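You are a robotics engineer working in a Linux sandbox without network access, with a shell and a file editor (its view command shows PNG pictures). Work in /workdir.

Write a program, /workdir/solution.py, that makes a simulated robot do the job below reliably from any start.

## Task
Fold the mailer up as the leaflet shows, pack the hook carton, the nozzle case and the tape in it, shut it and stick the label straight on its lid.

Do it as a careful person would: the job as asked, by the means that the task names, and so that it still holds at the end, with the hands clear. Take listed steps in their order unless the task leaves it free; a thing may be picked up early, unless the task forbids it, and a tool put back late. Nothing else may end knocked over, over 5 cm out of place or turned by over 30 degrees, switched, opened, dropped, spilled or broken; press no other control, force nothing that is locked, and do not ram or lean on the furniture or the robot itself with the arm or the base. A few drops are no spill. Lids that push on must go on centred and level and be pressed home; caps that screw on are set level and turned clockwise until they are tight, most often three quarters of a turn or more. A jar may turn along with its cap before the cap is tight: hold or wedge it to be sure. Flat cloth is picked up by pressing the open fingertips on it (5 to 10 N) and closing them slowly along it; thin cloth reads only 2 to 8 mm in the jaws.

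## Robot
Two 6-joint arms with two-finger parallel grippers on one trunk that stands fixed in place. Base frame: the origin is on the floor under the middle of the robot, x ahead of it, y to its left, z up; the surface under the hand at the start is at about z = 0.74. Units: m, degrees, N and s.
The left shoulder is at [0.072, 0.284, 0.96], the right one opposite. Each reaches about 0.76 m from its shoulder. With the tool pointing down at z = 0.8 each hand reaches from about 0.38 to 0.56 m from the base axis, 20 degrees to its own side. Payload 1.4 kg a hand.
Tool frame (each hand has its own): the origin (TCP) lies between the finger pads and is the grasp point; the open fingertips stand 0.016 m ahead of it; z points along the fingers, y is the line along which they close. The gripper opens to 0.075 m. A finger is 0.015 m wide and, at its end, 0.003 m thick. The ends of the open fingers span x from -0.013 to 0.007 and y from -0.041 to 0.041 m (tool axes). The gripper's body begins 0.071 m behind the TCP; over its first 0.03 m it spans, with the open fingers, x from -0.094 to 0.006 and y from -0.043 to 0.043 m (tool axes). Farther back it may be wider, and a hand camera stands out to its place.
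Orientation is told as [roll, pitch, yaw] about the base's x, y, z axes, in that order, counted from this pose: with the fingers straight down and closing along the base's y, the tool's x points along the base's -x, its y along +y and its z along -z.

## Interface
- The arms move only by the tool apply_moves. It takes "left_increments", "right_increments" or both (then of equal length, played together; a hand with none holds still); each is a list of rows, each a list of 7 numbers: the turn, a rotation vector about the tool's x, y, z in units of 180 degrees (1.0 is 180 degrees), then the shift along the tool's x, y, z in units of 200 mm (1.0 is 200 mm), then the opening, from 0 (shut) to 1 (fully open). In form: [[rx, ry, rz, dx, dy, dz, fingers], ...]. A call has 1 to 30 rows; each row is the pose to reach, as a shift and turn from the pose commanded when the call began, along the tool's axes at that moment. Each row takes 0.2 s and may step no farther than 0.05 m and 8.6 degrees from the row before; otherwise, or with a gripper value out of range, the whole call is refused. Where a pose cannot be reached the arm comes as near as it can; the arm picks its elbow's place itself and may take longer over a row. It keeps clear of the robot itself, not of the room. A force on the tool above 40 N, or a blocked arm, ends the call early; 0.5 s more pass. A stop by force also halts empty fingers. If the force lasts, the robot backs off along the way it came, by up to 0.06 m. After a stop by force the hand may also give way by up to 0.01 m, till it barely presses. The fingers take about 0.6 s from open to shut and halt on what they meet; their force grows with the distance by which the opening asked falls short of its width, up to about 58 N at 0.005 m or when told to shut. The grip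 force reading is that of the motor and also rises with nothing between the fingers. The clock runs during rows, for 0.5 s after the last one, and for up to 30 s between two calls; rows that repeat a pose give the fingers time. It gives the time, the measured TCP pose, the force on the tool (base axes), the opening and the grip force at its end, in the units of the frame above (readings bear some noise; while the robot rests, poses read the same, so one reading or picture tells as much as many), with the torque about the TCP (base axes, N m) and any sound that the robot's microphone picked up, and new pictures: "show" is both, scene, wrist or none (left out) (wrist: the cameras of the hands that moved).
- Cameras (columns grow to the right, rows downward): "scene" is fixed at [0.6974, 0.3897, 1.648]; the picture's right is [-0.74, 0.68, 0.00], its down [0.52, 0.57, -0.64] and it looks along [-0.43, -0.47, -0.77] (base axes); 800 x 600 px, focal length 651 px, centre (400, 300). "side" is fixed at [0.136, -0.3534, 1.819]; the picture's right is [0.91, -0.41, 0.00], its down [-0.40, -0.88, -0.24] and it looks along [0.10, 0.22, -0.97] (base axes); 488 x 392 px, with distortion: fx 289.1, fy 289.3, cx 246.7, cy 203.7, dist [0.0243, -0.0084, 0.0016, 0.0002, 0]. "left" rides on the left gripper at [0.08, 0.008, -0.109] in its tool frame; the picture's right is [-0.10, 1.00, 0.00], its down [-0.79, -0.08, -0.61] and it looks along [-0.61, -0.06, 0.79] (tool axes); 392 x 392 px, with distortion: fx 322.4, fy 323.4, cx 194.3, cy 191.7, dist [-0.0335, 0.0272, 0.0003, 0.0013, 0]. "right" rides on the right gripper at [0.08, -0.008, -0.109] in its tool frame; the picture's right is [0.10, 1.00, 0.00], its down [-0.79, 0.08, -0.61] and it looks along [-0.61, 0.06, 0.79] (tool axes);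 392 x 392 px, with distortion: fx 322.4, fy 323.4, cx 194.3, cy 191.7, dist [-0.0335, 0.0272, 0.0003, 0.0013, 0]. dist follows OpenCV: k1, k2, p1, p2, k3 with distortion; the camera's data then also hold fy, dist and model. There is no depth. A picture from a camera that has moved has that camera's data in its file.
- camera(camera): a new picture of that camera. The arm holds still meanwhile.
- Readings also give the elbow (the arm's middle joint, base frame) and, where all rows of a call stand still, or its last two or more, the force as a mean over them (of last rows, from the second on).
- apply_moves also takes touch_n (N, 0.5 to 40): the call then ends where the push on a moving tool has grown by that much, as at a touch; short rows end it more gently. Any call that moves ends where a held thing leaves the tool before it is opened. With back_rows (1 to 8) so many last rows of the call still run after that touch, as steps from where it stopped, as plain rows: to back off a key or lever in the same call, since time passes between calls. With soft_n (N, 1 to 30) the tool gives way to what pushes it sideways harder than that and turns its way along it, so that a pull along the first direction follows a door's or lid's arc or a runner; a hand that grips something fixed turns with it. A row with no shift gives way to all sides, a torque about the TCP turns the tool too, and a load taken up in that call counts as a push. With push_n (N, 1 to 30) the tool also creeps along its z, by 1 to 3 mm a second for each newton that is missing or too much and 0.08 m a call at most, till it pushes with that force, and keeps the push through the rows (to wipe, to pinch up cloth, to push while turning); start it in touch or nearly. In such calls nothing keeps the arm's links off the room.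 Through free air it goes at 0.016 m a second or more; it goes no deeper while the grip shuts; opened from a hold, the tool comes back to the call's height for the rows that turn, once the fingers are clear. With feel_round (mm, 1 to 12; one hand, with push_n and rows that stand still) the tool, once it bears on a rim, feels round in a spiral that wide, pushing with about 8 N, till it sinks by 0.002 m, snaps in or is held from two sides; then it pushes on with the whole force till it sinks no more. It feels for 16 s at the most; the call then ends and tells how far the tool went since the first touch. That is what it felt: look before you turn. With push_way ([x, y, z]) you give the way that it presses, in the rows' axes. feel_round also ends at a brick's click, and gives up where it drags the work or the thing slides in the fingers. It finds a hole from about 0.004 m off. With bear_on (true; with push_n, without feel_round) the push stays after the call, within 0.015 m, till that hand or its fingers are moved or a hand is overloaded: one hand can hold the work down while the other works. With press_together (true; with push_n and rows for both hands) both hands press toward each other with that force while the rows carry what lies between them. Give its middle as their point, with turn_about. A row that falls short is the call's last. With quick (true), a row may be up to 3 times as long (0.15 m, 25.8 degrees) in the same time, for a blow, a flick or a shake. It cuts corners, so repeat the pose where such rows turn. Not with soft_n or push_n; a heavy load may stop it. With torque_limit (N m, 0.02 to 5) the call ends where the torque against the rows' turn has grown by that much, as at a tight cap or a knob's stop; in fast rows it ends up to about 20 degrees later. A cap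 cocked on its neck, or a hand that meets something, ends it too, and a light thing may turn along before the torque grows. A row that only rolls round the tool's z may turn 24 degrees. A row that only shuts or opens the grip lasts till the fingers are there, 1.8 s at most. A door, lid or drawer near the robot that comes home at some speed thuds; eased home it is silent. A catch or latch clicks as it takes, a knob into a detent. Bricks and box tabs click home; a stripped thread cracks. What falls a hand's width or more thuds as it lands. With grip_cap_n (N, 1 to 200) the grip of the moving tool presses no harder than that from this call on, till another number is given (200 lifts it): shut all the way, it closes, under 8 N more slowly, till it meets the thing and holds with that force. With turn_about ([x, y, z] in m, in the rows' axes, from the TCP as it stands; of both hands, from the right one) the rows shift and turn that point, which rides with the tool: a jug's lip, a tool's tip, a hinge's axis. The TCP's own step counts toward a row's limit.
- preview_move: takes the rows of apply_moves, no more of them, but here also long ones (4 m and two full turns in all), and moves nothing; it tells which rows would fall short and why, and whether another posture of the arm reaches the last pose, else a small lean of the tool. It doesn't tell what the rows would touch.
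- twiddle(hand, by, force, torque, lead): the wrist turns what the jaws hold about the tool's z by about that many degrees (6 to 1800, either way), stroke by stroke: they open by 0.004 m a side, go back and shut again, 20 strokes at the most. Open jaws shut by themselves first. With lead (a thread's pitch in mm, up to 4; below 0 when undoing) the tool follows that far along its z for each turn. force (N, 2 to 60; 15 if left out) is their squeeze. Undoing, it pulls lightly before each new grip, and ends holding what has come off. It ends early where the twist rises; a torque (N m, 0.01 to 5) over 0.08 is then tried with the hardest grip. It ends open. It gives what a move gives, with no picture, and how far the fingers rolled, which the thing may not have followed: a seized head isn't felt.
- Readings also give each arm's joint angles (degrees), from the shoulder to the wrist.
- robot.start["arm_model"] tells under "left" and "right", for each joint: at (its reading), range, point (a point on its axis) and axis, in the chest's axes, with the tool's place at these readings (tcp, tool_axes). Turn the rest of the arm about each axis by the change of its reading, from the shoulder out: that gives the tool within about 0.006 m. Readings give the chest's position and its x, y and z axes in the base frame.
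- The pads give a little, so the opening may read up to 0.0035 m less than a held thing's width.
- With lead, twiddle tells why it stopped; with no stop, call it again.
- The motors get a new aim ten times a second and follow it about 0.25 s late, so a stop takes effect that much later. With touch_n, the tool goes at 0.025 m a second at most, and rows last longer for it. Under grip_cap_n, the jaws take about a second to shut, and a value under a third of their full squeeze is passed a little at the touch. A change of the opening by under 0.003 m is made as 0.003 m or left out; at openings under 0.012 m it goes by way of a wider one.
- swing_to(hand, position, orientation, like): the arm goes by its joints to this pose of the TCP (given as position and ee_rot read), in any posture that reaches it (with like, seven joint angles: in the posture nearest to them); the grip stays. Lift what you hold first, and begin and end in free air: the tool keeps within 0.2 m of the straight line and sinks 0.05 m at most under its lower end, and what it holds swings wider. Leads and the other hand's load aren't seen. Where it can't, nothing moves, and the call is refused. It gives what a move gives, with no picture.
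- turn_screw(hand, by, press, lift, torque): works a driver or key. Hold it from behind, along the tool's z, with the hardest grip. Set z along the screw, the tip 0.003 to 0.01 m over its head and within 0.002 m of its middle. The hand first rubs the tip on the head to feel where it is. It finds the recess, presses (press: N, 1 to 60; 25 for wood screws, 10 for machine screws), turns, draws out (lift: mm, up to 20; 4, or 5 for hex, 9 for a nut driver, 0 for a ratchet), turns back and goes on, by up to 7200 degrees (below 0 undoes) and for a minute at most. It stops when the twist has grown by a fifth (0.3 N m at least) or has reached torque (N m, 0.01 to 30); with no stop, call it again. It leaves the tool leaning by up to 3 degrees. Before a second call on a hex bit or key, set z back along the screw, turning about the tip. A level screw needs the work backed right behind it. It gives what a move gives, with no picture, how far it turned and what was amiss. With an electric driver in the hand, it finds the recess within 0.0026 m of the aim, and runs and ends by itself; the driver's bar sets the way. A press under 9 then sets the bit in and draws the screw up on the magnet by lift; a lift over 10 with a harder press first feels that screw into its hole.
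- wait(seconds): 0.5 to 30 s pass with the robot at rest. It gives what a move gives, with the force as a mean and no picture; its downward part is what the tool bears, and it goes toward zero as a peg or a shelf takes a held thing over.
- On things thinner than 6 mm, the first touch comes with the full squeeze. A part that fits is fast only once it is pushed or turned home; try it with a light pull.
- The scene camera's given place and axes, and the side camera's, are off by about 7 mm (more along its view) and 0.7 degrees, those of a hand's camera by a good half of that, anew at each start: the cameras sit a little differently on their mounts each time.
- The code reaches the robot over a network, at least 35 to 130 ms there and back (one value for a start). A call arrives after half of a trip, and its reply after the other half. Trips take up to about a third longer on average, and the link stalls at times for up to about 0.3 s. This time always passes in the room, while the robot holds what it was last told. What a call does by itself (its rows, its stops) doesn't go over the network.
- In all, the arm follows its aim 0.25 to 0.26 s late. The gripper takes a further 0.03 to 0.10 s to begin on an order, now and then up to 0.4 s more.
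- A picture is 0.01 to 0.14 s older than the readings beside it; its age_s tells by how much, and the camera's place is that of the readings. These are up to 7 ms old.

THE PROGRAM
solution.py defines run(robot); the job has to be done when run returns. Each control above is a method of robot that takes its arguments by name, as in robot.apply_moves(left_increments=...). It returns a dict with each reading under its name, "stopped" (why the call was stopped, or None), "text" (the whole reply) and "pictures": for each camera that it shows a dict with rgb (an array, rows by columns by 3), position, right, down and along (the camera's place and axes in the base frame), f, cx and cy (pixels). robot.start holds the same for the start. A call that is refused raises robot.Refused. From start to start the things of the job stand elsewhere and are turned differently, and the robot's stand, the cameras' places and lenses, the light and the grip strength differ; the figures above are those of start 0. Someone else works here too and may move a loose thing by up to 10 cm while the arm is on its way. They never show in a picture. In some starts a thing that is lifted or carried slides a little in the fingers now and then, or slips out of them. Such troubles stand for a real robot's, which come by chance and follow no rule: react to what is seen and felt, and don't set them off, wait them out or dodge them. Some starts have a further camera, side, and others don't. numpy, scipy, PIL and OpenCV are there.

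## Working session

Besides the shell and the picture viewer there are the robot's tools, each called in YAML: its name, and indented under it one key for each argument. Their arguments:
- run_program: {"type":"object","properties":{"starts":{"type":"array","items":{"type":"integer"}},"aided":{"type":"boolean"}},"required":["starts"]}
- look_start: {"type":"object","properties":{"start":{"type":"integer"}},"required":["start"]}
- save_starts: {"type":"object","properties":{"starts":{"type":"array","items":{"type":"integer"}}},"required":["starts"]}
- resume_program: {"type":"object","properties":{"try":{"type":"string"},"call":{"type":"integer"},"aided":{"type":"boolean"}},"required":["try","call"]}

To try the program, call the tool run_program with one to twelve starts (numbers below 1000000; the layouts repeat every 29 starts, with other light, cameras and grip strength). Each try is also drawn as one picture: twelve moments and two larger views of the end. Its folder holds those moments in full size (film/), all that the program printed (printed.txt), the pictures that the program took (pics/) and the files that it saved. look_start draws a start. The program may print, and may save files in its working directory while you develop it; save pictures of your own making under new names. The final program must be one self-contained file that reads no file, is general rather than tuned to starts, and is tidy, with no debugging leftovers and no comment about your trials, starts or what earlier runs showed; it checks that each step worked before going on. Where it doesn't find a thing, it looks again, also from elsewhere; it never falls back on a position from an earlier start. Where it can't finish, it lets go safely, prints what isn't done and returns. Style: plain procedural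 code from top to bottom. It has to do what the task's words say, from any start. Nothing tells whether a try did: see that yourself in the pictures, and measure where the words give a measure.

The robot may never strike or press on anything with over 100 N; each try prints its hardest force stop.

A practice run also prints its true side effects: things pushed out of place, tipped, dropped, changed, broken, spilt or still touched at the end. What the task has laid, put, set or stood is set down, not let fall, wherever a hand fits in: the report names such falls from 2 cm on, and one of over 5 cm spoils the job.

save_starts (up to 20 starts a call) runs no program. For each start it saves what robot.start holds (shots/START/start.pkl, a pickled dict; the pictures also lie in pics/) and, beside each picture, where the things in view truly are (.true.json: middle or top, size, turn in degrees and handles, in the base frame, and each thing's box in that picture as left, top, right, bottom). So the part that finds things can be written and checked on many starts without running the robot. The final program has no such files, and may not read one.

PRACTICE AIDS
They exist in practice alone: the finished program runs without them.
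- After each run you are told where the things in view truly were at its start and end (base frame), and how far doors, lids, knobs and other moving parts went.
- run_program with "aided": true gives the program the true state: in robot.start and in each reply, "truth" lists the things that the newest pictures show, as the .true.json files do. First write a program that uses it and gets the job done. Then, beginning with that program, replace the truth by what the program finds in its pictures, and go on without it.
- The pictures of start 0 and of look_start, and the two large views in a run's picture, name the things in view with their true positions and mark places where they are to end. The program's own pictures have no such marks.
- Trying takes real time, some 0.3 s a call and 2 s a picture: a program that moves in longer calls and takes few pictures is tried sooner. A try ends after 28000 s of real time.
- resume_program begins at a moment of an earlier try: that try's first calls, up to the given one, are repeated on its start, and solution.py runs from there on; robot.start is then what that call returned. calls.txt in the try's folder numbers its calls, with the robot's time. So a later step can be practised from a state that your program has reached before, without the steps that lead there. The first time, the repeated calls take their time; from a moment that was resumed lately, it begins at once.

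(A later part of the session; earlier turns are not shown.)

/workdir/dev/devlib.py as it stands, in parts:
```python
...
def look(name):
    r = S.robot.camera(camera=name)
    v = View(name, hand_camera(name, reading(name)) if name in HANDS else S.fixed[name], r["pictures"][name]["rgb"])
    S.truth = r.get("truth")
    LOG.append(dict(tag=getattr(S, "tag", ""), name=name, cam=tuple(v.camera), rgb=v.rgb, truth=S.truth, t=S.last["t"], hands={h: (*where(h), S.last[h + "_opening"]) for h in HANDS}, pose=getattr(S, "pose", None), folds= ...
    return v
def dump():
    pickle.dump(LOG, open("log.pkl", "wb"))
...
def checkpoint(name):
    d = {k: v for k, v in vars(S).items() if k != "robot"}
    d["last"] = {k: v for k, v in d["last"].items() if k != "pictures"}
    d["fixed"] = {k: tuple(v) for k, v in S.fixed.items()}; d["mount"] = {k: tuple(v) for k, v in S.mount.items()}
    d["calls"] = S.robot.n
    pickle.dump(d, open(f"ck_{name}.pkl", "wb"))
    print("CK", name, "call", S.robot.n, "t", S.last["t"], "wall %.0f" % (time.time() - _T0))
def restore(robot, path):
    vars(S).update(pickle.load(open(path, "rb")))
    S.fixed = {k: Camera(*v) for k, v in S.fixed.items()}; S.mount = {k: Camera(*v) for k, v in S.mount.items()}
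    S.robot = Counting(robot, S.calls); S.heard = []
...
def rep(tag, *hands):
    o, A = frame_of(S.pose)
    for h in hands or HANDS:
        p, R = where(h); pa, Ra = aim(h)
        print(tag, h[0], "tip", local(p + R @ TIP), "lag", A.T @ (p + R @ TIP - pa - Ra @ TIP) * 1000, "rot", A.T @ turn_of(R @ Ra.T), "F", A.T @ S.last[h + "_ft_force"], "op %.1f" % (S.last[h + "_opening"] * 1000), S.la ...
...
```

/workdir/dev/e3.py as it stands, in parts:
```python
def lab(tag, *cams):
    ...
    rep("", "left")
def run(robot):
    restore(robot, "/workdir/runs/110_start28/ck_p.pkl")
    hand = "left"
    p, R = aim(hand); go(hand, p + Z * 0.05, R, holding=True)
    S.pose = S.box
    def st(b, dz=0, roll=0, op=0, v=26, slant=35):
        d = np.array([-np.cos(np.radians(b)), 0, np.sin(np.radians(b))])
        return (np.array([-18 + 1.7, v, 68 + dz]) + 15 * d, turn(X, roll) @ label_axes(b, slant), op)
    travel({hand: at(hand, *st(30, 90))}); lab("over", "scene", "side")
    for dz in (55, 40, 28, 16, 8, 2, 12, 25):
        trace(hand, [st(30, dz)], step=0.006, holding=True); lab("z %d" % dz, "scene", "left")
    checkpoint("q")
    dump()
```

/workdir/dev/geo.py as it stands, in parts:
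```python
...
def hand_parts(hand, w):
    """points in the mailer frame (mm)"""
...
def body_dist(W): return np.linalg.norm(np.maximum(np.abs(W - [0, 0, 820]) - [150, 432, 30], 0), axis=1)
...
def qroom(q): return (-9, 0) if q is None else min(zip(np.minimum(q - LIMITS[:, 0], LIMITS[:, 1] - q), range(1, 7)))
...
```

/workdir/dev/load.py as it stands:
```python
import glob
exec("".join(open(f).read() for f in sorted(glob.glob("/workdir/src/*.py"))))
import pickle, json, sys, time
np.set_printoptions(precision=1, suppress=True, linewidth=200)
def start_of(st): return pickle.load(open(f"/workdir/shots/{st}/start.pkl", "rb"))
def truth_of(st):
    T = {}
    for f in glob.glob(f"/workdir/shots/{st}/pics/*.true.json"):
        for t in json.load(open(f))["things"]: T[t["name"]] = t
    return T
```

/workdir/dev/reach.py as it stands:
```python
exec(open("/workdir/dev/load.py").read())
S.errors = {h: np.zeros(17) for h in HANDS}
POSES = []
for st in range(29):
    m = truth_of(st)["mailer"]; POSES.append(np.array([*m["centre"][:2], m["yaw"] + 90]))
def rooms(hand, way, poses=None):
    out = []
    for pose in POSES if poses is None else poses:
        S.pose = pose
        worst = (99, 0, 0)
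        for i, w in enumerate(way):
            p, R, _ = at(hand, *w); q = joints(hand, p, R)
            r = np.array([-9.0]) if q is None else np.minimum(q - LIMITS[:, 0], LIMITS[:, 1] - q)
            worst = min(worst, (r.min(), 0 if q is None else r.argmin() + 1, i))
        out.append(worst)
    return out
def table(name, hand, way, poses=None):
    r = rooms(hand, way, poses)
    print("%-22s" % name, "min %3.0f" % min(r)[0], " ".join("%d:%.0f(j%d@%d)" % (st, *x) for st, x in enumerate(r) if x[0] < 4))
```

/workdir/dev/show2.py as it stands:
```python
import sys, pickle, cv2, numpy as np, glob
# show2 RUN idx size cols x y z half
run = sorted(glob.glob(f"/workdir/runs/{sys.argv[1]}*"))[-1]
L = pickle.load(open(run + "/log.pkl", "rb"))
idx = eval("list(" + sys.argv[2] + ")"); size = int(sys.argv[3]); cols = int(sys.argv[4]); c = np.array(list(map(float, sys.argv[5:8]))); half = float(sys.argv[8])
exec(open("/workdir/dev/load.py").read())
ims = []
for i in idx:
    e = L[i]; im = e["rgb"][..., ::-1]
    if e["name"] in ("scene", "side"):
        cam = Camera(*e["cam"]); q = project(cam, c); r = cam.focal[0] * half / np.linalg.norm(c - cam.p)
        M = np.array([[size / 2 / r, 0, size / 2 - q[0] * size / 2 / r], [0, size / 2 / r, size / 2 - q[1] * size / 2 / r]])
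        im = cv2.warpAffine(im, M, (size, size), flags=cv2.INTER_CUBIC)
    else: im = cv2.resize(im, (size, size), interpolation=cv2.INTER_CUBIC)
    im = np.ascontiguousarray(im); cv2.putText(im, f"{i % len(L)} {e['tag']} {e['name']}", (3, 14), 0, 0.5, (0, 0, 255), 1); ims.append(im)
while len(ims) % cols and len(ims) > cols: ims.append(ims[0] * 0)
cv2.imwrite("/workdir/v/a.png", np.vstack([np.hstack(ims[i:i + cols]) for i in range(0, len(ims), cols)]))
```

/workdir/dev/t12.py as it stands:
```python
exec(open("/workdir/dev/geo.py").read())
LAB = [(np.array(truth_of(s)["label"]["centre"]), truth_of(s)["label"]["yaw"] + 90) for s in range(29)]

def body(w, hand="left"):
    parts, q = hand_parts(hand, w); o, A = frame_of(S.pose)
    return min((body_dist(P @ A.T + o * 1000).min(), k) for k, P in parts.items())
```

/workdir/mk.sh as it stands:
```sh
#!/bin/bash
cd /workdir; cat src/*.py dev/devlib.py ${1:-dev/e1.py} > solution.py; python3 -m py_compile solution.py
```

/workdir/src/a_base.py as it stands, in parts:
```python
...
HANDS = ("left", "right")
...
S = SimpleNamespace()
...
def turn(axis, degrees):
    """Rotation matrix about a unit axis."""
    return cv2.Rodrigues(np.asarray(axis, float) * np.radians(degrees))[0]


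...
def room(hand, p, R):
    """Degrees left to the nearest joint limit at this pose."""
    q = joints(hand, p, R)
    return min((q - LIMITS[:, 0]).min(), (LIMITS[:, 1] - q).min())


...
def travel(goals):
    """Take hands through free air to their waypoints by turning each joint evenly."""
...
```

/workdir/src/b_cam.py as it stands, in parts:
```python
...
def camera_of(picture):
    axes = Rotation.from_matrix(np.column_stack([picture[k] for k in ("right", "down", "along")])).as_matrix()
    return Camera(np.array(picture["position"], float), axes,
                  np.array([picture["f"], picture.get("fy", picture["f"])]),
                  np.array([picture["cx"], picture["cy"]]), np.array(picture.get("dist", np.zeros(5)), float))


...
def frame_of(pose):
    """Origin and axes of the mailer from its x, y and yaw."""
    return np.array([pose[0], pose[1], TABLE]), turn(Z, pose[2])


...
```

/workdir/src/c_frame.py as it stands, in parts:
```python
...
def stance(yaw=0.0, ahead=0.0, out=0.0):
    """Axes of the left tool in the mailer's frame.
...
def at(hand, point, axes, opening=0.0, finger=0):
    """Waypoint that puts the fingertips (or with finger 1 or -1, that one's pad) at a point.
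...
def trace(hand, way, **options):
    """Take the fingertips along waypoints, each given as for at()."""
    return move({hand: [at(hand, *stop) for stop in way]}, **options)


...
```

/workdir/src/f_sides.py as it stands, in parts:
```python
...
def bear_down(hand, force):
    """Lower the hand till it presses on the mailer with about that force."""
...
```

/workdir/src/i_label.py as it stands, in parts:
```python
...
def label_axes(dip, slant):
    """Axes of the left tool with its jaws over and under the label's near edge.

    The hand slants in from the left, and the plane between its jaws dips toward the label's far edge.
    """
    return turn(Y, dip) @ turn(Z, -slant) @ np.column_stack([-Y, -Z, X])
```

View /workdir/v/a.png

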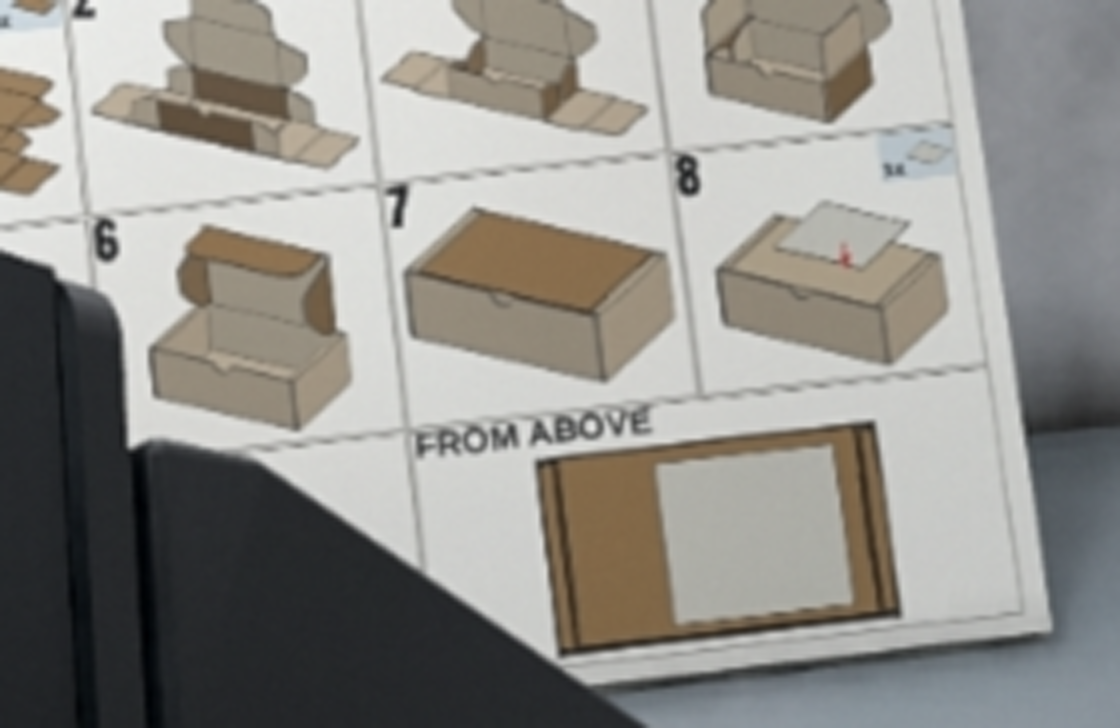

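```bash
cd /workdir && python3 - <<'E'
exec(open('dev/load.py').read())
ims=[]
for s in range(29):
    st=start_of(s); T=truth_of(s); m=T['mailer']
    # leaflet guess: 0.43 behind the mailer
    best=None
    for name,p in st['pictures'].items():
        cam=camera_of(p)
        if name in('side',):
            im=p['rgb']; ims.append((s,im))
print([s for s,_ in ims])
out=[]
for s in (0,1,2,3,4,5,6,7,8,9,10,11):
    st=start_of(s); im=cv2.resize(st['pictures']['left']['rgb'][...,::-1],(300,300)); im=np.ascontiguousarray(im); cv2.putText(im,str(s),(3,290),0,0.6,(0,0,255),2); out.append(im)
cv2.imwrite('v/a.png',np.vstack([np.hstack(out[i:i+4]) for i in range(0,12,4)]))
E
```

```text
[0, 1, 2, 3, 4, 5, 6, 7, 8, 9, 10, 11, 12, 13, 14, 15, 16, 17, 18, 19, 20, 21, 22, 23, 24, 25, 26, 27, 28]
```

View /workdir/v/a.png

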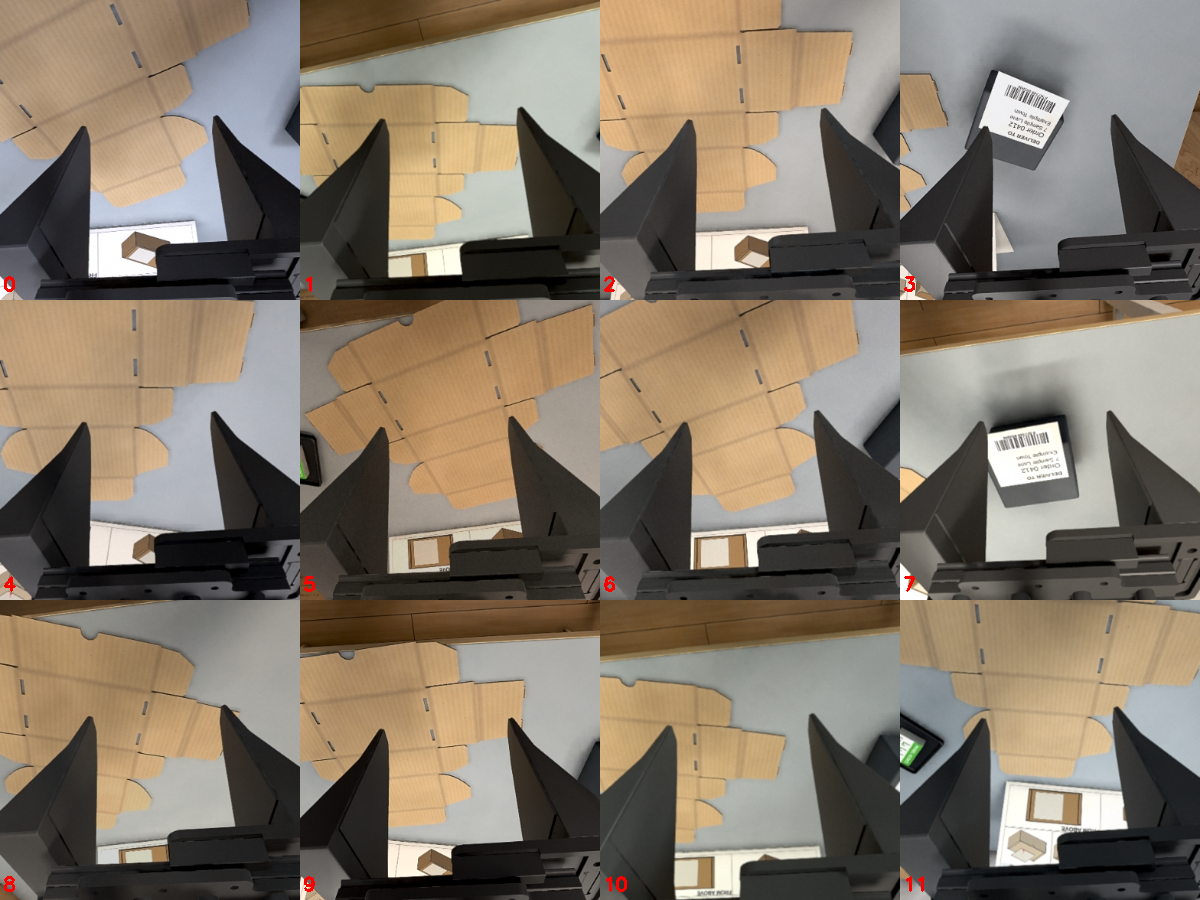

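```bash
cd /workdir && cat dev/geo.py | head -100; python3 - <<'E'
s=open('dev/e3.py').read()
s=s[:s.index('def run')]+'''def run(robot):
    restore(robot, "/workdir/runs/111_start28/ck_q.pkl")
    hand = "left"
    def st(b, dz=0, op=0, back=0, v=12, slant=35):
        d = np.array([-np.cos(np.radians(b)), 0, np.sin(np.radians(b))])
        return (np.array([-19, v, 68 + dz]) + (15 + back) * d, label_axes(b, slant), op)
    trace(hand, [st(30, 25), st(30, 1)], step=0.006, holding=True); lab("laid", "scene")
    axes = stance(0, 10, 22)
    travel({"right": at("right", (0, 62, 110), axes, 0)}); lab("over", "scene", "right")
    trace("right", [((2, 58, 76), axes)], step=0.01)
    trace("right", [((2, 58, 66), axes)], step=0.004); bear_down("right", 10); lab("pressed", "scene"); rep("", "right")
    trace("right", [((2, 58, 90), axes)], step=0.01)
    trace(hand, [st(30, 14)], step=0.004, holding=True); lab("test", "scene", "right")
    trace(hand, [st(30, 1)], step=0.004, holding=True)
    trace("right", [((2, 35, 76), axes)], step=0.01)
    trace("right", [((2, 35, 66), axes)], step=0.004); bear_down("right", 10); lab("pressed", "scene"); rep("", "right")
    trace(hand, [st(30, 6, 12)], rest=3); lab("open", "scene", "left")
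    for back in (8, 20, 40):
        trace(hand, [st(30, 6, 12, back)], step=0.004); lab("back %d" % back, "scene", "left")
    checkpoint("r")
    dump()
'''
open('dev/e3.py','w').write(s)
E
./mk.sh dev/e3.py
```

```text
exec(open("/workdir/dev/reach.py").read())
def grid(*r): return np.stack(np.meshgrid(*[np.linspace(a, b, max(2, int(abs(b - a) / s) + 1)) for a, b, s in r], indexing="ij"), -1).reshape(-1, 3)
def shell(*r):
    g = grid(*r); lo, hi = g.min(0), g.max(0)
    return g[((g == lo) | (g == hi)).any(1)]
_house = shell((-94, 6, 7), (-43, 43, 7), (-101, -71, 7))
_cyl = np.array([[-44 + 31 * np.cos(a), 31 * np.sin(a), z] for a in np.arange(0, 6.28, 0.3) for z in np.arange(-200, -100, 8)])
_cam = shell((-13, 13, 7), (-13, 13, 7), (-22, 2, 7)) @ turn(Y, -37.5).T + [80, 0, -109]
_brk = shell((0, 75, 8), (-10, 10, 10), (-130, -118, 12))
_ball = np.array([[np.cos(a) * np.cos(b), np.sin(a) * np.cos(b), np.sin(b)] for a in np.arange(0, 6.28, 0.35) for b in np.arange(-1.4, 1.5, 0.35)])
def finger_pts(op, start=0):
    P = []
    for d in np.arange(start, 87, 3.0):
        x0 = max(-7 - d * 0.84, -62); t = 3 + d * 0.19
        for x in np.linspace(x0, 7, max(2, int((7 - x0) / 4))):
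            for s in (1, -1): P += [[x, s * op / 2, 16 - d], [x, s * (op / 2 + t), 16 - d]]
    return np.array(P)
_F = {}; FEEDER = False
def hand_parts(hand, w):
    """points in the mailer frame (mm)"""
    p, R, op = at(hand, *w); o, A = frame_of(S.pose)
    k = round(op * 1000)
    if k not in _F: _F[k] = finger_pts(k)
    f = lambda P: (P @ R.T + (p - o) * 1000) @ A
    parts = dict(finger=f(_F[k]), house=f(_house), cyl=f(_cyl), cam=f(np.vstack([_cam, _brk])))
    q = joints(hand, p, R)
    if q is not None:
        s = SIGN[hand]; Rq = turn(Z, -s * q[0]); pp = np.array([0.06, 0.3 * s, 0.96]) + 0.02 * Rq[:, 0]
        Rq = Rq @ turn(Y, q[1]); el = pp + UPPER_ARM * Rq[:, 2]; Rq = Rq @ turn(Y, q[2]); j4 = el + Rq @ [-FOREARM[1], 0, FOREARM[0]]
        Rq = Rq @ turn(Y, q[3]); j5 = j4 + WRIST_LINK * Rq[:, 2]
        C = [j5 + Rq[:, 0] * t for t in (-0.05, -0.025, 0, 0.02)] + [j4, (j4 + j5) / 2] + [el + (j4 - el) * t for t in np.arange(0.3, 1, 0.12)]
        parts["arm"] = (np.vstack([c * 1000 + _ball * 38 for c in C]) - o * 1000) @ A
    return parts, q
def panel_dist(P, name, placed):
    R, p = placed[name]; L = (P - p) @ R; poly = np.array(PANELS[name][3], float)
    dz = np.abs(L[:, 2] - 1.5) - 1.5
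    a = poly; b = np.roll(poly, -1, 0); d = b - a
    t = np.clip(((L[:, None, :2] - a) * d).sum(-1) / (d * d).sum(-1), 0, 1)
    e = np.linalg.norm(L[:, None, :2] - a - t[..., None] * d, axis=-1).min(1)
    y = L[:, 1:2]; cross = ((a[:, 1] > y) != (b[:, 1] > y)) & (L[:, :1] < a[:, 0] + (y - a[:, 1]) * d[:, 0] / np.where(d[:, 1] == 0, 1e-9, d[:, 1]))
    e = np.where(cross.sum(1) % 2 == 1, 0, e)
    return np.hypot(e, np.maximum(dz, 0)).min()
def body_dist(W): return np.linalg.norm(np.maximum(np.abs(W - [0, 0, 820]) - [150, 432, 30], 0), axis=1)
def clear(hand, w, folds, skip=()):
    """sorted list of (clearance, part, against)"""
    parts, q = hand_parts(hand, w); placed = placings(folds); o, A = frame_of(S.pose); out = []
    for k, P in parts.items():
        if k != "finger": out.append(((P[:, 2] - np.where((P[:, 1] < -150) & ((P[:, 0] > 60) | (P[:, 1] < -235)), 20, 3)).min(), k, "table"))
        W = P @ A.T + o * 1000
        out.append((body_dist(W).min() - 15, k, "body"))
        if hand == "left" and FEEDER: out.append((np.hypot(np.maximum(255 - P[:, 1], 0), np.maximum(P[:, 2] - 78, 0)).min(), k, "feeder"))
        for n in PANELS:
            if k == "finger" and n.replace(hand + " ", "") in skip: continue
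            R, p = placed[n]; c = R @ np.r_[np.mean(PANELS[n][3], 0), 0] + p
            Q = P[np.linalg.norm(P - c, axis=1) < 150]
            if len(Q): out.append((panel_dist(Q, n, placed), k, n))
    return sorted(out), q
def qroom(q): return (-9, 0) if q is None else min(zip(np.minimum(q - LIMITS[:, 0], LIMITS[:, 1] - q), range(1, 7)))
def check(tag, hand, w, folds, skip=()):
    c, q = clear(hand, w, folds, skip)
    print("%-10s" % tag, "room %3.0f j%d" % qroom(q), None if q is None else q.round(), "; ".join("%.0f %s/%s" % x for x in c[:3]))
def draw(items, name="a", size=380, views=((0, 0), (90, 0), (0, 90))):
    """items: list of (folds, {hand: waypoint}); orthographic views (azimuth, elevation)"""
    rows = []
    for az, el in views:
        V = turn(X, el) @ np.array([[0, -1, 0], [0, 0, -1], [1, 0, 0]]) @ turn(Z, az); row = []
        for folds, hands in items:
            im = np.full((size, size, 3), 255, np.uint8); k = size / 520
            px = lambda P: np.int32(((np.atleast_2d(P) - [20, 0, 110]) @ V.T)[:, :2] * k + size / 2)
            for h, w in hands.items():
                for part, P in hand_parts(h, w)[0].items():
                    col = dict(finger=(0, 0, 220), house=(90, 90, 90), cyl=(150, 150, 150), cam=(220, 0, 0), arm=(190, 210, 190))[part]
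                    for x, y in px(P):
                        if 0 <= x < size and 0 <= y < size: im[y, x] = col
            for n, (R, p) in placings(folds).items():
                poly = np.array(PANELS[n][3], float); cv2.polylines(im, [px(np.c_[poly, np.full(len(poly), 1.5)] @ R.T + p)], True, (30, 110, 170), 1)
            row.append(im)
        rows.append(np.hstack(row))
    cv2.imwrite(f"/workdir/v/{name}.png", np.vstack(rows))
def worst(tag, hand, way, poses, skip=()):
    """way: list of (folds, waypoint); prints the worst room over poses and the worst clearances"""
    for i, (folds, w) in enumerate(way):
        rs = []; cs = []
        for pose in poses:
            S.pose = np.array(pose, float); c, q = clear(hand, w, folds, skip); rs.append((*qroom(q), pose)); cs += c[:4]
        seen = {}
        for c in sorted(cs): seen.setdefault(c[1:], c)
        print("%-8s %d" % (tag, i), "room %3.0f j%d %s" % min(rs), "|", "; ".join("%.0f %s/%s" % x for x in list(seen.values())[:3]))
WORK = [(0.38, 0, 0), (0.38, -0.11, 0), (0.38, 0.07, 0), (0.42, -0.1, 0), (0.42, 0.06, 0)]
def up(w, dz): return (np.asarray(w[0]) + [0, 0, dz], *w[1:])
from scipy.spatial import cKDTree
def gap(wl, wr):
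    A, B = hand_parts("left", wl)[0], hand_parts("right", wr)[0]
    return min((cKDTree(P).query(Q)[0].min(), a, b) for a, P in A.items() for b, Q in B.items())
```

resume_program:
  try: "111_start28"
  call: 510
  aided: true

```text
start 28: the program ran to its end; ended at 625 s after 30 calls; force stops 0; side effects: order label is still touched; picture: runs/112_start28/film.png
truly, at the start (base frame, m): mailer middle [0.33, 0.002, 0.741], turned -86.0 degrees; hook carton middle [0.574, -0.285, 0.752], turned -83.0 degrees; mailer inside top [0.334, 0.002, 0.743], turned -86.0 degrees; nozzle case middle [0.494, -0.289, 0.752], turned -93.0 degrees; tape middle [0.414, -0.293, 0.752], turned 93.0 degrees; label middle [0.349, 0.374, 0.815], turned -88.0 degrees; mailer left outer wall middle [0.321, 0.127, 0.741], turned to -0.0 degrees (shut 90.0, open 0.0); mailer left wall top middle [0.319, 0.163, 0.741], turned to 0.0 degrees (shut 90.0, open 0.0); mailer left back ear middle [0.407, 0.121, 0.741], turned to 0.0 degrees (shut 90.0, open 0.0); mailer left front ear middle [0.237, 0.109, 0.741], turned to -0.0 degrees (shut 90.0, open 0.0); mailer left inner wall middle [0.316, 0.198, 0.741], turned to 0.0 degrees (shut 90.0, open 0.0); mailer back wall middle [0.416, 0.007, 0.741], turned to -0.0 degrees (shut 90.0, open 0.0); mailer front wall middle [0.244, -0.004, 0.741], turned to 0.0 degrees (shut 90.0, open 0.0); mailer left lid wing middle [0.494, 0.119, 0.741], turned to 0.0 degrees (shut 90.0, open 0.0); mailer lid middle [0.501, 0.013, 0.741], turned to -0.0 degrees (shut 90.0, open 0.0); mailer right outer wall middle [0.338, -0.124, 0.741], turned to -0.0 degrees (shut 90.0, open 0.0)
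truly, at the end (base frame, m): mailer middle [0.424, -0.033, 0.741], turned -89.0 degrees; label middle [0.424, -0.05, 0.807], turned -86.0 degrees; mailer lid middle [0.425, -0.033, 0.804], turned to 91.2 degrees (shut 90.0, open 0.0); mailer right wall top middle [0.426, -0.123, 0.807], turned to 81.6 degrees (shut 90.0, open 0.0); mailer right lid wing middle [0.427, -0.115, 0.78], turned to 89.1 degrees (shut 90.0, open 0.0); mailer right inner wall middle [0.426, -0.119, 0.776], turned to 97.7 degrees (shut 90.0, open 0.0); mailer right outer wall middle [0.426, -0.126, 0.774], turned to 89.6 degrees (shut 90.0, open 0.0); mailer right front ear middle [0.395, -0.123, 0.773], turned to 89.5 degrees (shut 90.0, open 0.0); mailer front wall middle [0.37, -0.034, 0.774], turned to 89.3 degrees (shut 90.0, open 0.0); mailer tuck flap middle [0.373, -0.034, 0.773], turned to 88.4 degrees (shut 90.0, open 0.0); mailer back wall middle [0.478, -0.032, 0.774], turned to 91.0 degrees (shut 90.0, open 0.0); mailer left wall top middle [0.423, 0.057, 0.807], turned to 79.9 degrees (shut 90.0, open 0.0); mailer left lid wing middle [0.424, 0.05, 0.78], turned to 89.1 degrees (shut 90.0, open 0.0); mailer left inner wall middle [0.423, 0.054, 0.776], turned to 99.4 degrees (shut 90.0, open 0.0); mailer left outer wall middle [0.423, 0.061, 0.774], turned to 89.7 degrees (shut 90.0, open 0.0); order tray middle [0.494, -0.289, 0.746], turned -87.0 degrees
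truly, parts that move: mailer left outer wall turns from 90 (shut) to 0 (open) degrees: -0 at the start, -0 to 89.7 on the way, 89.7 at the end; mailer left wall top turns from 90 (shut) to 0 (open) degrees: 0 at the start, 0 to 79.9 on the way, 79.9 at the end; mailer left back ear turns from 90 (shut) to 0 (open) degrees: 0 at the start, 0 to 0 on the way, 0 at the end; mailer left front ear turns from 90 (shut) to 0 (open) degrees: -0 at the start, -0 to 89.5 on the way, 89.5 at the end; mailer left inner wall turns from 90 (shut) to 0 (open) degrees: 0 at the start, 0 to 99.4 on the way, 99.4 at the end; mailer back wall turns from 90 (shut) to 0 (open) degrees: -0 at the start, -0 to 91.2 on the way, 91 at the end; mailer front wall turns from 90 (shut) to 0 (open) degrees: 0 at the start, 0 to 89.3 on the way, 89.3 at the end; mailer left lid wing turns from 90 (shut) to 0 (open) degrees: 0 at the start, 0 to 89.1 on the way, 89.1 at the end
laid label off [  0.  -20.5  12. ] yaw 1 tilt 7 z [68. 88.] lid 91.2 box [0.476, -0.03]
 l tip [-31.2  11.1  81.9] lag [ 0.7 -0.9  5.4] rot [-0.4 -0.1 -0.1] F [-0.9  1.7  4.2] op 0.0 
over label off [  0.  -20.5  12. ] yaw 1 tilt 7 z [68. 88.] lid 91.2 box [0.476, -0.03]
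 l tip [-31.1  11.1  81.9] lag [ 0.9 -0.9  5.4] rot [-0.4 -0.1 -0. ] F [-0.3 -0.3  1.4] op 0.0 
pressed label off [  1.  -20.5  10. ] yaw 2 tilt 14 z [64. 88.] lid 91.4 box [0.476, -0.03]
 l tip [-31.1  10.9  82. ] lag [ 0.9 -1.1  5.5] rot [-0.4 -0.2 -0.1] F [-0.3  0.4  3.1] op 0.0 
 r tip [  2.  -56.7  66.5] lag [-0.   1.3  2.8] rot [0.2 0.  0.1] F [-0.2 -0.2  6.7] op 0.0 
test label off [  0.  -21.5  14. ] yaw 3 tilt 28 z [64. 97.] lid 91.3 box [0.475, -0.028]
 l tip [-32.   10.7  90.5] lag [-0.  -1.3  1. ] rot [ 0.   0.3 -0.2] F [ 0.3 -0.6 -3.3] op 0.0 
pressed label off [  0.9 -19.   10. ] yaw 2 tilt 14 z [64. 88.] lid 91.4 box [0.477, -0.032]
 l tip [-29.5   9.5  81.9] lag [ 2.5 -2.5  5.4] rot [-0.4 -0.2  0. ] F [-0.6  0.8  2.8] op 0.0 
 r tip [  1.1 -34.4  67.7] lag [-0.9  0.6  3.3] rot [ 0.6 -0.1  0.2] F [0.5 0.2 2.4] op 0.0 
open label off [ -0.1 -18.   12. ] yaw 3 tilt 10 z [64. 91.] lid 91.2 box [0.477, -0.032]
 l tip [-29.4  10.1  87.1] lag [ 2.6 -1.9  5.6] rot [-0.5 -0.6  0.1] F [ 1.1 -1.2 -1.7] op 12.0 
back 8 label off [ -0.1 -18.   10. ] yaw 3 tilt 8 z [64. 88.] lid 91.2 box [0.477, -0.032]
 l tip [-37.2  11.4  87.9] lag [ 1.7 -0.6  2.4] rot [-0.1  0.  -0.1] F [ 2.2 -0.7 -2.8] op 12.0 
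back 20 label off [ -1.1 -16.9   1. ] yaw 3 tilt 4 z [64. 70.] lid 91.2 box [0.477, -0.032]
 l tip [-48.1  11.1  93.3] lag [ 1.2 -0.9  1.8] rot [ 0.   0.  -0.2] F [ 0.9 -0.4 -2.7] op 12.0 
back 40 label off [ -1.1 -16.9   1. ] yaw 3 tilt 4 z [64. 70.] lid 91.2 box [0.477, -0.032]
 l tip [-65.9  11.3 102.7] lag [ 0.7 -0.7  1.2] rot [-0.1  0.2 -0.1] F [-0.2 -1.2 -2.5] op 12.0 
CK r call 540 t 624.3 wall 146
```

```bash
cd /workdir && python3 dev/show.py 112; python3 dev/show2.py 112 "[0,3,4,6,7,13]" 400 3 0.42 -0.04 0.81 0.1; cp v/a.png v/b.png; python3 dev/show.py 112 "[2,5,14]" 400 3; python3 -c "
import cv2,numpy as np
a=cv2.imread('v/a.png');b=cv2.imread('v/b.png')
cv2.imwrite('v/a.png',np.vstack([b,a]))"
```

```text
[(0, 'laid', 'scene'), (1, 'over', 'scene'), (2, 'over', 'right'), (3, 'pressed', 'scene'), (4, 'test', 'scene'), (5, 'test', 'right'), (6, 'pressed', 'scene'), (7, 'open', 'scene'), (8, 'open', 'left'), (9, 'back 8', 'scene'), (10, 'back 8', 'left'), (11, 'back 20', 'scene'), (12, 'back 20', 'left'), (13, 'back 40', 'scene'), (14, 'back 40', 'left')]
```

View /workdir/v/a.png

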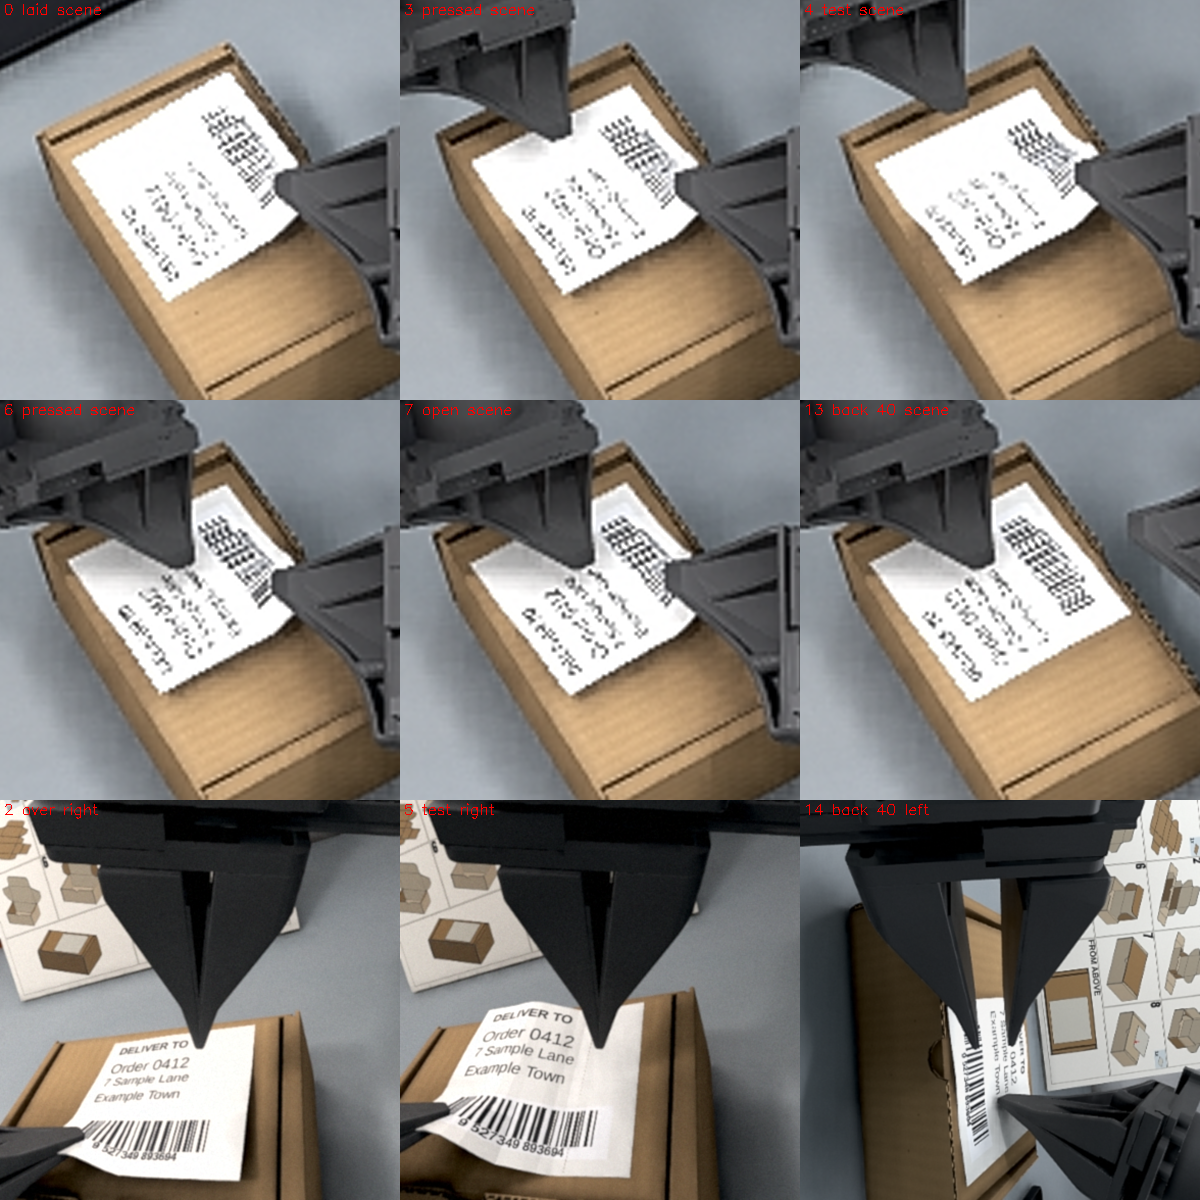

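```bash
cd /workdir && cat > dev/t13.py <<'E'
exec(open("/workdir/dev/t12.py").read())
def boxd(P, c, h): return np.linalg.norm(np.maximum(np.abs(P - c) - h, 0), axis=1).min()
def st(b, slant, roll=0, op=0, flip=0, back=0):
    d = np.array([-np.cos(np.radians(b)), 0, np.sin(np.radians(b))])
    A = turn(X, roll) @ label_axes(b, slant) @ turn(Z, 180 * flip)
    return np.array([-18, 40, 75]) + (15 + back) * d, A, op
def score(hand, w):
    parts, q = hand_parts(hand, w); o, A = frame_of(S.pose)
    b = min(body_dist(P @ A.T + o * 1000).min() for P in parts.values())
    t = min(P[:, 2].min() for P in parts.values())
    f = min(boxd(P, [37.5, 0, 37.5], [59, 60, 37.5]) for P in parts.values())
    return qroom(q)[0], b, t, f
if __name__ == "__main__":
  for s, (c, yaw) in enumerate(LAB):
    S.pose = np.array([c[0], c[1], yaw]); out = []
    for hand in HANDS:
      for flip in (0, 1):
        ok = []
        for b in (15, 25, 35, 45, 55):
            sl = []
            for slant in range(-30, 91, 10):
                if room(hand, *at(hand, *st(b, slant, flip=flip))[:2]) < 4: continue
                r = [score(hand, w) for w in (st(b, slant, 0, 30, flip, 25), st(b, slant, 0, 30, flip))]
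                r = np.min(r, 0)
                if r[0] > 4 and r[1] > 30 and r[2] > 8 and r[3] > 2: sl.append(slant)
            if sl: ok.append("%d:%d..%d" % (b, sl[0], sl[-1]))
        if ok: out.append("%s%d %s" % (hand[0], flip, " ".join(ok[:4])))
    print(s, "%.2f %.2f %.0f" % tuple(S.pose), " | ".join(out))
E
python3 dev/t13.py
```

```text
0 0.34 0.28 -8 l0 25:40..60 35:20..60 45:0..60 55:-30..60 | l1 45:-30..-30 55:-30..10 | r1 45:20..50 55:30..80
1 0.42 0.32 -27 l0 15:-10..30 25:-20..40 35:-30..40 45:-30..40 | l1 45:-30..-30 55:-30..-30 | r0 15:70..70 | r1 35:50..90 45:50..80 55:50..80
2 0.36 0.27 -17 l0 25:20..50 35:0..60 45:-10..60 55:-30..60 | l1 55:-30..0 | r1 45:30..50 55:30..80
3 0.39 0.37 -30 l0 15:-10..20 25:-20..20 35:-30..30 45:-30..30 | r1 55:60..80
4 0.29 0.36 11 l1 55:-30..-30 | r1 45:70..80 55:30..80
5 0.37 0.40 -9 l0 25:0..40 35:-20..40 45:-30..40 55:-30..40 | l1 55:-30..-20 | r1 35:90..90 45:50..80 55:60..80
6 0.39 0.37 -26 l0 15:-10..20 25:-20..30 35:-30..30 45:-30..30 | r1 45:60..60 55:60..80
7 0.42 0.36 4 l0 15:30..50 25:20..60 35:-10..60 45:-30..60 | l1 25:-30..-30 35:-30..20 45:-30..10 55:-30..20 | r0 15:30..70 25:40..70 | r1 15:60..90 25:30..90 35:30..90 45:40..80
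8 0.41 0.30 14 l0 25:50..70 35:30..70 45:-20..70 55:-20..70 | l1 25:-30..-20 35:-30..-10 45:-30..40 55:-30..40 | r0 15:20..70 25:20..70 35:40..60 | r1 15:50..90 25:30..90 35:10..90 45:10..80
9 0.52 0.37 -2 l0 15:0..50 25:-30..50 35:-30..50 45:-30..50 | l1 15:20..30 25:-30..20 35:-30..20 45:-30..10 | r0 15:30..60 25:40..60 | r1 15:50..80 25:50..80 35:60..80 45:70..80
10 0.46 0.26 -11 l0 15:20..50 25:-10..60 35:-30..60 45:-30..60 | l1 15:30..30 25:-30..20 35:-30..20 45:-30..20 | r0 15:30..70 25:60..70 | r1 15:60..90 25:20..90 35:20..90 45:30..80
11 0.30 0.42 -2 l0 25:40..40 35:0..40 45:-10..40 55:-30..40 | r1 55:50..80
12 0.33 0.30 25 l1 35:-30..-20 45:-30..0 55:-30..10 | r0 15:60..70 25:20..70 35:20..70 45:40..60 | r1 15:70..90 25:60..90 35:30..90 45:0..80
13 0.41 0.24 1 l0 15:40..60 25:30..70 35:-30..70 45:-30..70 | l1 25:-30..-20 35:-30..40 45:-30..40 55:-30..40 | r0 15:40..70 25:40..70 | r1 15:70..80 25:40..90 35:10..90 45:10..80
14 0.44 0.43 3 l0 15:10..40 25:-20..50 35:-30..50 45:-30..50 | l1 25:0..10 35:-30..0 45:-30..0 55:-30..0 | r0 15:40..50 25:40..50 | r1 15:60..80 25:60..80 35:70..80
15 0.44 0.26 -3 l0 15:30..60 25:10..60 35:-30..60 45:-30..60 | l1 25:-30..-20 35:-30..30 45:-30..30 55:-30..30 | r0 15:30..70 25:40..70 | r1 15:60..90 25:10..90 35:20..90 45:20..80
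16 0.54 0.35 7 l0 15:20..60 25:-30..60 35:-30..60 45:-30..60 | l1 15:-30..40 25:-30..40 35:-30..40 45:-30..40 | r0 15:10..50 25:20..50 35:40..50 | r1 15:40..80 25:40..80 35:50..80 45:60..70
17 0.44 0.47 -21 l0 15:-20..20 25:-30..20 35:-30..20 45:-30..20 | l1 25:-30..-30
18 0.45 0.41 6 l0 15:20..50 25:-20..50 35:-30..50 45:-30..50 | l1 25:-30..20 35:-30..10 45:-30..10 55:-30..10 | r0 15:20..60 25:40..60 | r1 15:50..80 25:50..80 35:60..80 45:60..80
19 0.38 0.39 -8 l0 15:40..40 25:0..40 35:-20..40 45:-30..50 | l1 55:-30..-20 | r0 25:70..70 | r1 25:90..90 35:70..90 45:50..80 55:50..80
20 0.33 0.31 -11 l0 25:50..50 35:20..50 45:0..60 55:-20..60 | l1 55:-30..0 | r1 45:30..40 55:30..70
21 0.33 0.31 -32 l0 25:20..30 35:-20..40 45:-20..40 55:-30..40
22 0.41 0.47 -5 l0 15:-10..30 25:-30..30 35:-30..40 45:-30..40 | l1 35:-30..-20 45:-30..-30 55:-30..-30
23 0.34 0.41 19 l0 35:50..60 45:0..60 55:-30..60 | l1 45:-30..-30 55:-30..10 | r0 15:70..70 25:30..70 | r1 15:70..90 25:70..90 35:30..90 45:40..80
24 0.43 0.39 -24 l0 15:-10..20 25:-30..30 35:-30..30 45:-30..30 | r0 15:70..70 | r1 25:90..90 35:70..90 45:70..80 55:70..80
25 0.37 0.38 -7 l0 25:10..40 35:-10..50 45:-20..50 55:-30..50 | l1 55:-30..-10 | r0 25:70..70 | r1 25:90..90 35:80..90 45:50..80 55:50..80
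26 0.46 0.38 15 l0 15:40..60 25:-30..60 35:-30..60 45:-30..70 | l1 25:-30..40 35:-30..30 45:-30..30 55:-30..30 | r0 15:0..60 25:10..60 35:30..60 | r1 15:30..90 25:30..90 35:40..80 45:50..80
27 0.33 0.39 -7 l0 25:40..40 35:10..40 45:-20..50 55:-30..50 | r1 45:50..50 55:50..80
28 0.35 0.37 2 l0 25:30..50 35:10..50 45:-10..60 55:-30..60 | l1 55:-30..0 | r0 25:60..70 | r1 15:90..90 25:90..90 35:70..90 45:40..80
```

```bash
cd /workdir && cat > /tmp/t.py <<'E'
exec(open("/workdir/dev/t13.py").read().split('if __name__')[0])
def lay(b, slant, roll=0, op=0):
    d = np.array([-np.cos(np.radians(b)), 0, np.sin(np.radians(b))])
    return np.array([-16, 20, 68]) + 15 * d, turn(X, roll) @ label_axes(b, slant), op
for pose in ((0.42,-0.03,0),(0.42,-0.03,-15),(0.45,0,0),(0.45,0,-15)):
  S.pose=np.array(pose,float); print(pose)
  for slant in (-10,0,10,20,30,40,50,60):
    row=[]
    for b in (15,20,25,30,35,45):
        w=lay(b,slant); parts,q=hand_parts("left",w); o,A=frame_of(S.pose)
        bd=min(body_dist(P @ A.T + o * 1000).min() for P in parts.values())
        P=np.vstack(list(parts.values())); inb=(np.abs(P[:,0])<56)&(np.abs(P[:,1])<95)
        row.append("%3.0f/%3.0f/%3.0f"%(qroom(q)[0],bd,P[inb,2].min()-68))
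    print("  ",slant,"  ".join(row))
S.pose=np.array([*LAB[4][0][:2],LAB[4][1]])
for s in (4,12,23):
  S.pose=np.array([*LAB[s][0][:2],LAB[s][1]])
  for roll in (0,20,40):
    for b in (30,45,55,65,75):
      sl=[slant for slant in range(-30,91,10) if room("left",*at("left",*st(b,slant,roll))[:2])>4 and (lambda r:r[1]>30 and r[3]>1)(score("left",st(b,slant,roll,30)))]
      if sl: print(s,"roll",roll,"dip",b,sl)
E
python3 /tmp/t.py
```

```text
(0.42, -0.03, 0)
   -10 -11/ 15/  1  -17/ 21/  2  -21/ 33/  3  -23/ 48/  4  -24/ 65/  5  -25/100/  8
   0   4/ 16/  1   -2/ 26/  2   -6/ 35/  4  -10/ 50/  5  -12/ 64/  6  -15/ 98/  8
   10   4/  9/  1    7/ 30/  2    3/ 43/  3   -1/ 54/  4   -3/ 68/  5   -7/ 98/  8
   20  -6/ 11/ -0    5/ 26/  1    8/ 45/  3    5/ 64/  4    3/ 75/  5   -1/101/  7
   30 -11/ 19/ -4   -2/ 30/ -0    7/ 44/  2    9/ 60/  3    7/ 77/  4    3/108/  6
   40 -14/ 35/ -7   -6/ 42/ -5    2/ 51/ -2   10/ 64/ -0    9/ 77/  2    5/106/  5
   50 -13/ 58/-10   -7/ 62/ -9   -0/ 68/ -7    7/ 75/ -6   10/ 84/ -5    6/106/ -2
   60 -10/ 84/-14   -5/ 86/-14   -0/ 90/-13    5/ 94/-13   10/100/-13    6/114/-12
(0.42, -0.03, -15)
   -10  10/ 16/  1    9/ 37/  2    6/ 46/  3    3/ 59/  4    1/ 74/  5   -1/107/  8
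   0   0/ 15/  1   13/ 37/  2   12/ 57/  4   10/ 68/  5    8/ 83/  6    6/114/  8
   10  -6/ 22/  1    5/ 38/  2   16/ 58/  3   14/ 79/  4   13/ 94/  5   11/122/  8
   20  -8/ 35/ -0    2/ 48/  1   13/ 64/  3   18/ 82/  4   17/101/  5   15/133/  7
   30  -8/ 54/ -4    2/ 63/ -0   11/ 76/  2   20/ 91/  3   19/107/  4   18/143/  6
   40  -5/ 78/ -7    4/ 85/ -5   12/ 94/ -2   21/106/ -0   21/119/  2   20/149/  5
   50  -0/ 97/-10    7/101/ -9   15/108/ -7   23/118/ -6   23/129/ -5   22/157/ -2
   60   5/113/-14   12/116/-14   18/122/-13   24/130/-13   24/141/-13   23/166/-12
(0.45, 0, 0)
   -10   0/ 37/  1   -6/ 50/  2  -10/ 59/  3  -13/ 72/  4  -15/ 88/  5  -16/121/  8
   0  10/ 27/  1    5/ 48/  2    1/ 63/  4   -2/ 75/  5   -5/ 89/  6   -7/121/  8
   10   0/ 25/  1   11/ 42/  2    8/ 63/  3    5/ 81/  4    3/ 94/  5   -1/123/  8
   20  -7/ 29/ -0    3/ 44/  1   12/ 60/  3   10/ 78/  4    7/ 97/  5    4/127/  7
   30 -10/ 42/ -4   -1/ 51/ -0    8/ 64/  2   13/ 79/  3   11/ 95/  4    7/130/  6
   40 -11/ 60/ -7   -3/ 66/ -5    5/ 75/ -2   14/ 87/ -0   13/100/  2   10/129/  5
   50  -9/ 83/-10   -2/ 88/ -9    5/ 94/ -7   12/101/ -6   14/111/ -5   11/133/ -2
   60  -5/111/-14    0/114/-14    6/117/-13   11/122/-13   14/129/-13   10/143/-12
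(0.45, 0, -15)
   -10   5/ 30/  1   14/ 50/  2   12/ 73/  3   10/ 85/  4    8/ 99/  5    6/131/  8
   0  -2/ 33/  1   10/ 50/  2   17/ 71/  4   15/ 93/  5   13/108/  6   12/139/  8
   10  -6/ 42/  1    5/ 58/  2   17/ 75/  3   19/ 95/  4   18/116/  5   16/148/  8
   20  -6/ 58/ -0    4/ 69/  1   15/ 85/  3   22/102/  4   21/121/  5   20/160/  7
   30  -4/ 80/ -4    6/ 88/ -0   15/100/  2   24/115/  3   24/132/  4   23/167/  6
   40   1/105/ -7    9/113/ -5   18/122/ -2   26/133/ -0   26/147/  2   25/175/  5
   50   6/127/-10   14/131/ -9   22/137/ -7   28/146/ -6   28/157/ -5   28/184/ -2
   60  12/143/-14   20/146/-14   26/152/-13   27/160/-13   27/169/-13   27/193/-12
4 roll 0 dip 45 [60]
4 roll 0 dip 55 [60, 70]
4 roll 0 dip 65 [-30, -20, -10, 0, 10, 20, 30, 40, 50, 60, 70]
4 roll 0 dip 75 [-30, -20, -10, 0, 10, 20, 30, 40, 50, 60, 70]
4 roll 20 dip 30 [60, 70, 80]
4 roll 20 dip 45 [70, 80]
4 roll 20 dip 55 [10, 20, 30, 40, 50, 60, 70, 80]
4 roll 20 dip 65 [-30, -20, -10, 0, 10, 20, 30, 40, 50, 60, 70, 80]
4 roll 20 dip 75 [-30, -20, -10, 0, 10, 20, 30, 40, 50, 60, 70, 80]
4 roll 40 dip 30 [70, 80, 90]
4 roll 40 dip 45 [50, 60, 70, 80, 90]
4 roll 40 dip 55 [20, 30, 40, 50, 60, 70, 80, 90]
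4 roll 40 dip 65 [-20, -10, 0, 10, 20, 30, 40, 50, 60, 70, 80, 90]
4 roll 40 dip 75 [-10, 0, 10, 20, 30, 40, 50, 60, 70, 80, 90]
12 roll 0 dip 45 [80]
12 roll 0 dip 55 [80]
12 roll 0 dip 65 [-10, 0, 10, 20, 30, 40, 70, 80]
12 roll 0 dip 75 [-10, 0, 10, 20, 30, 40, 50, 60, 70, 80]
12 roll 20 dip 30 [70, 80, 90]
12 roll 20 dip 45 [40, 50, 60, 70, 80, 90]
12 roll 20 dip 55 [0, 10, 20, 30, 40, 50, 60, 70, 80, 90]
12 roll 20 dip 65 [0, 10, 20, 30, 40, 50, 60, 70, 80, 90]
12 roll 20 dip 75 [10, 20, 30, 40, 50, 60, 70, 80, 90]
12 roll 40 dip 30 [50, 60, 70, 80, 90]
12 roll 40 dip 45 [10, 20, 30, 40, 50, 60, 70, 80, 90]
12 roll 40 dip 55 [10, 20, 30, 40, 50, 60, 70, 80, 90]
12 roll 40 dip 65 [20, 30, 40, 50, 60, 70, 80, 90]
12 roll 40 dip 75 [20, 30, 40, 50, 60, 70, 80, 90]
23 roll 0 dip 30 [40, 50, 60]
23 roll 0 dip 45 [0, 10, 20, 30, 40, 50, 60]
23 roll 0 dip 55 [-30, -20, -10, 0, 10, 20, 30, 40, 50, 60]
23 roll 0 dip 65 [-30, -20, -10, 0, 10, 20, 30, 40, 50, 60]
23 roll 0 dip 75 [-30, -20, -10, 0, 10, 20, 30, 40, 50, 60]
23 roll 20 dip 30 [40, 50, 60, 70, 80]
23 roll 20 dip 45 [10, 20, 30, 40, 50, 60, 70, 80]
23 roll 20 dip 55 [-30, -20, -10, 0, 10, 20, 30, 40, 50, 60, 70, 80]
23 roll 20 dip 65 [-30, -20, -10, 0, 10, 20, 30, 40, 50, 60, 70, 80]
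23 roll 20 dip 75 [-30, -20, -10, 0, 10, 20, 30, 40, 50, 60, 70, 80]
23 roll 40 dip 30 [40, 50, 60, 70, 80, 90]
23 roll 40 dip 45 [20, 30, 40, 50, 60, 70, 80, 90]
23 roll 40 dip 55 [-30, -20, -10, 0, 10, 20, 30, 40, 50, 60, 70, 80, 90]
23 roll 40 dip 65 [-20, -10, 0, 10, 20, 30, 40, 50, 60, 70, 80, 90]
23 roll 40 dip 75 [-20, -10, 0, 10, 20, 30, 40, 50, 60, 70, 80, 90]
```

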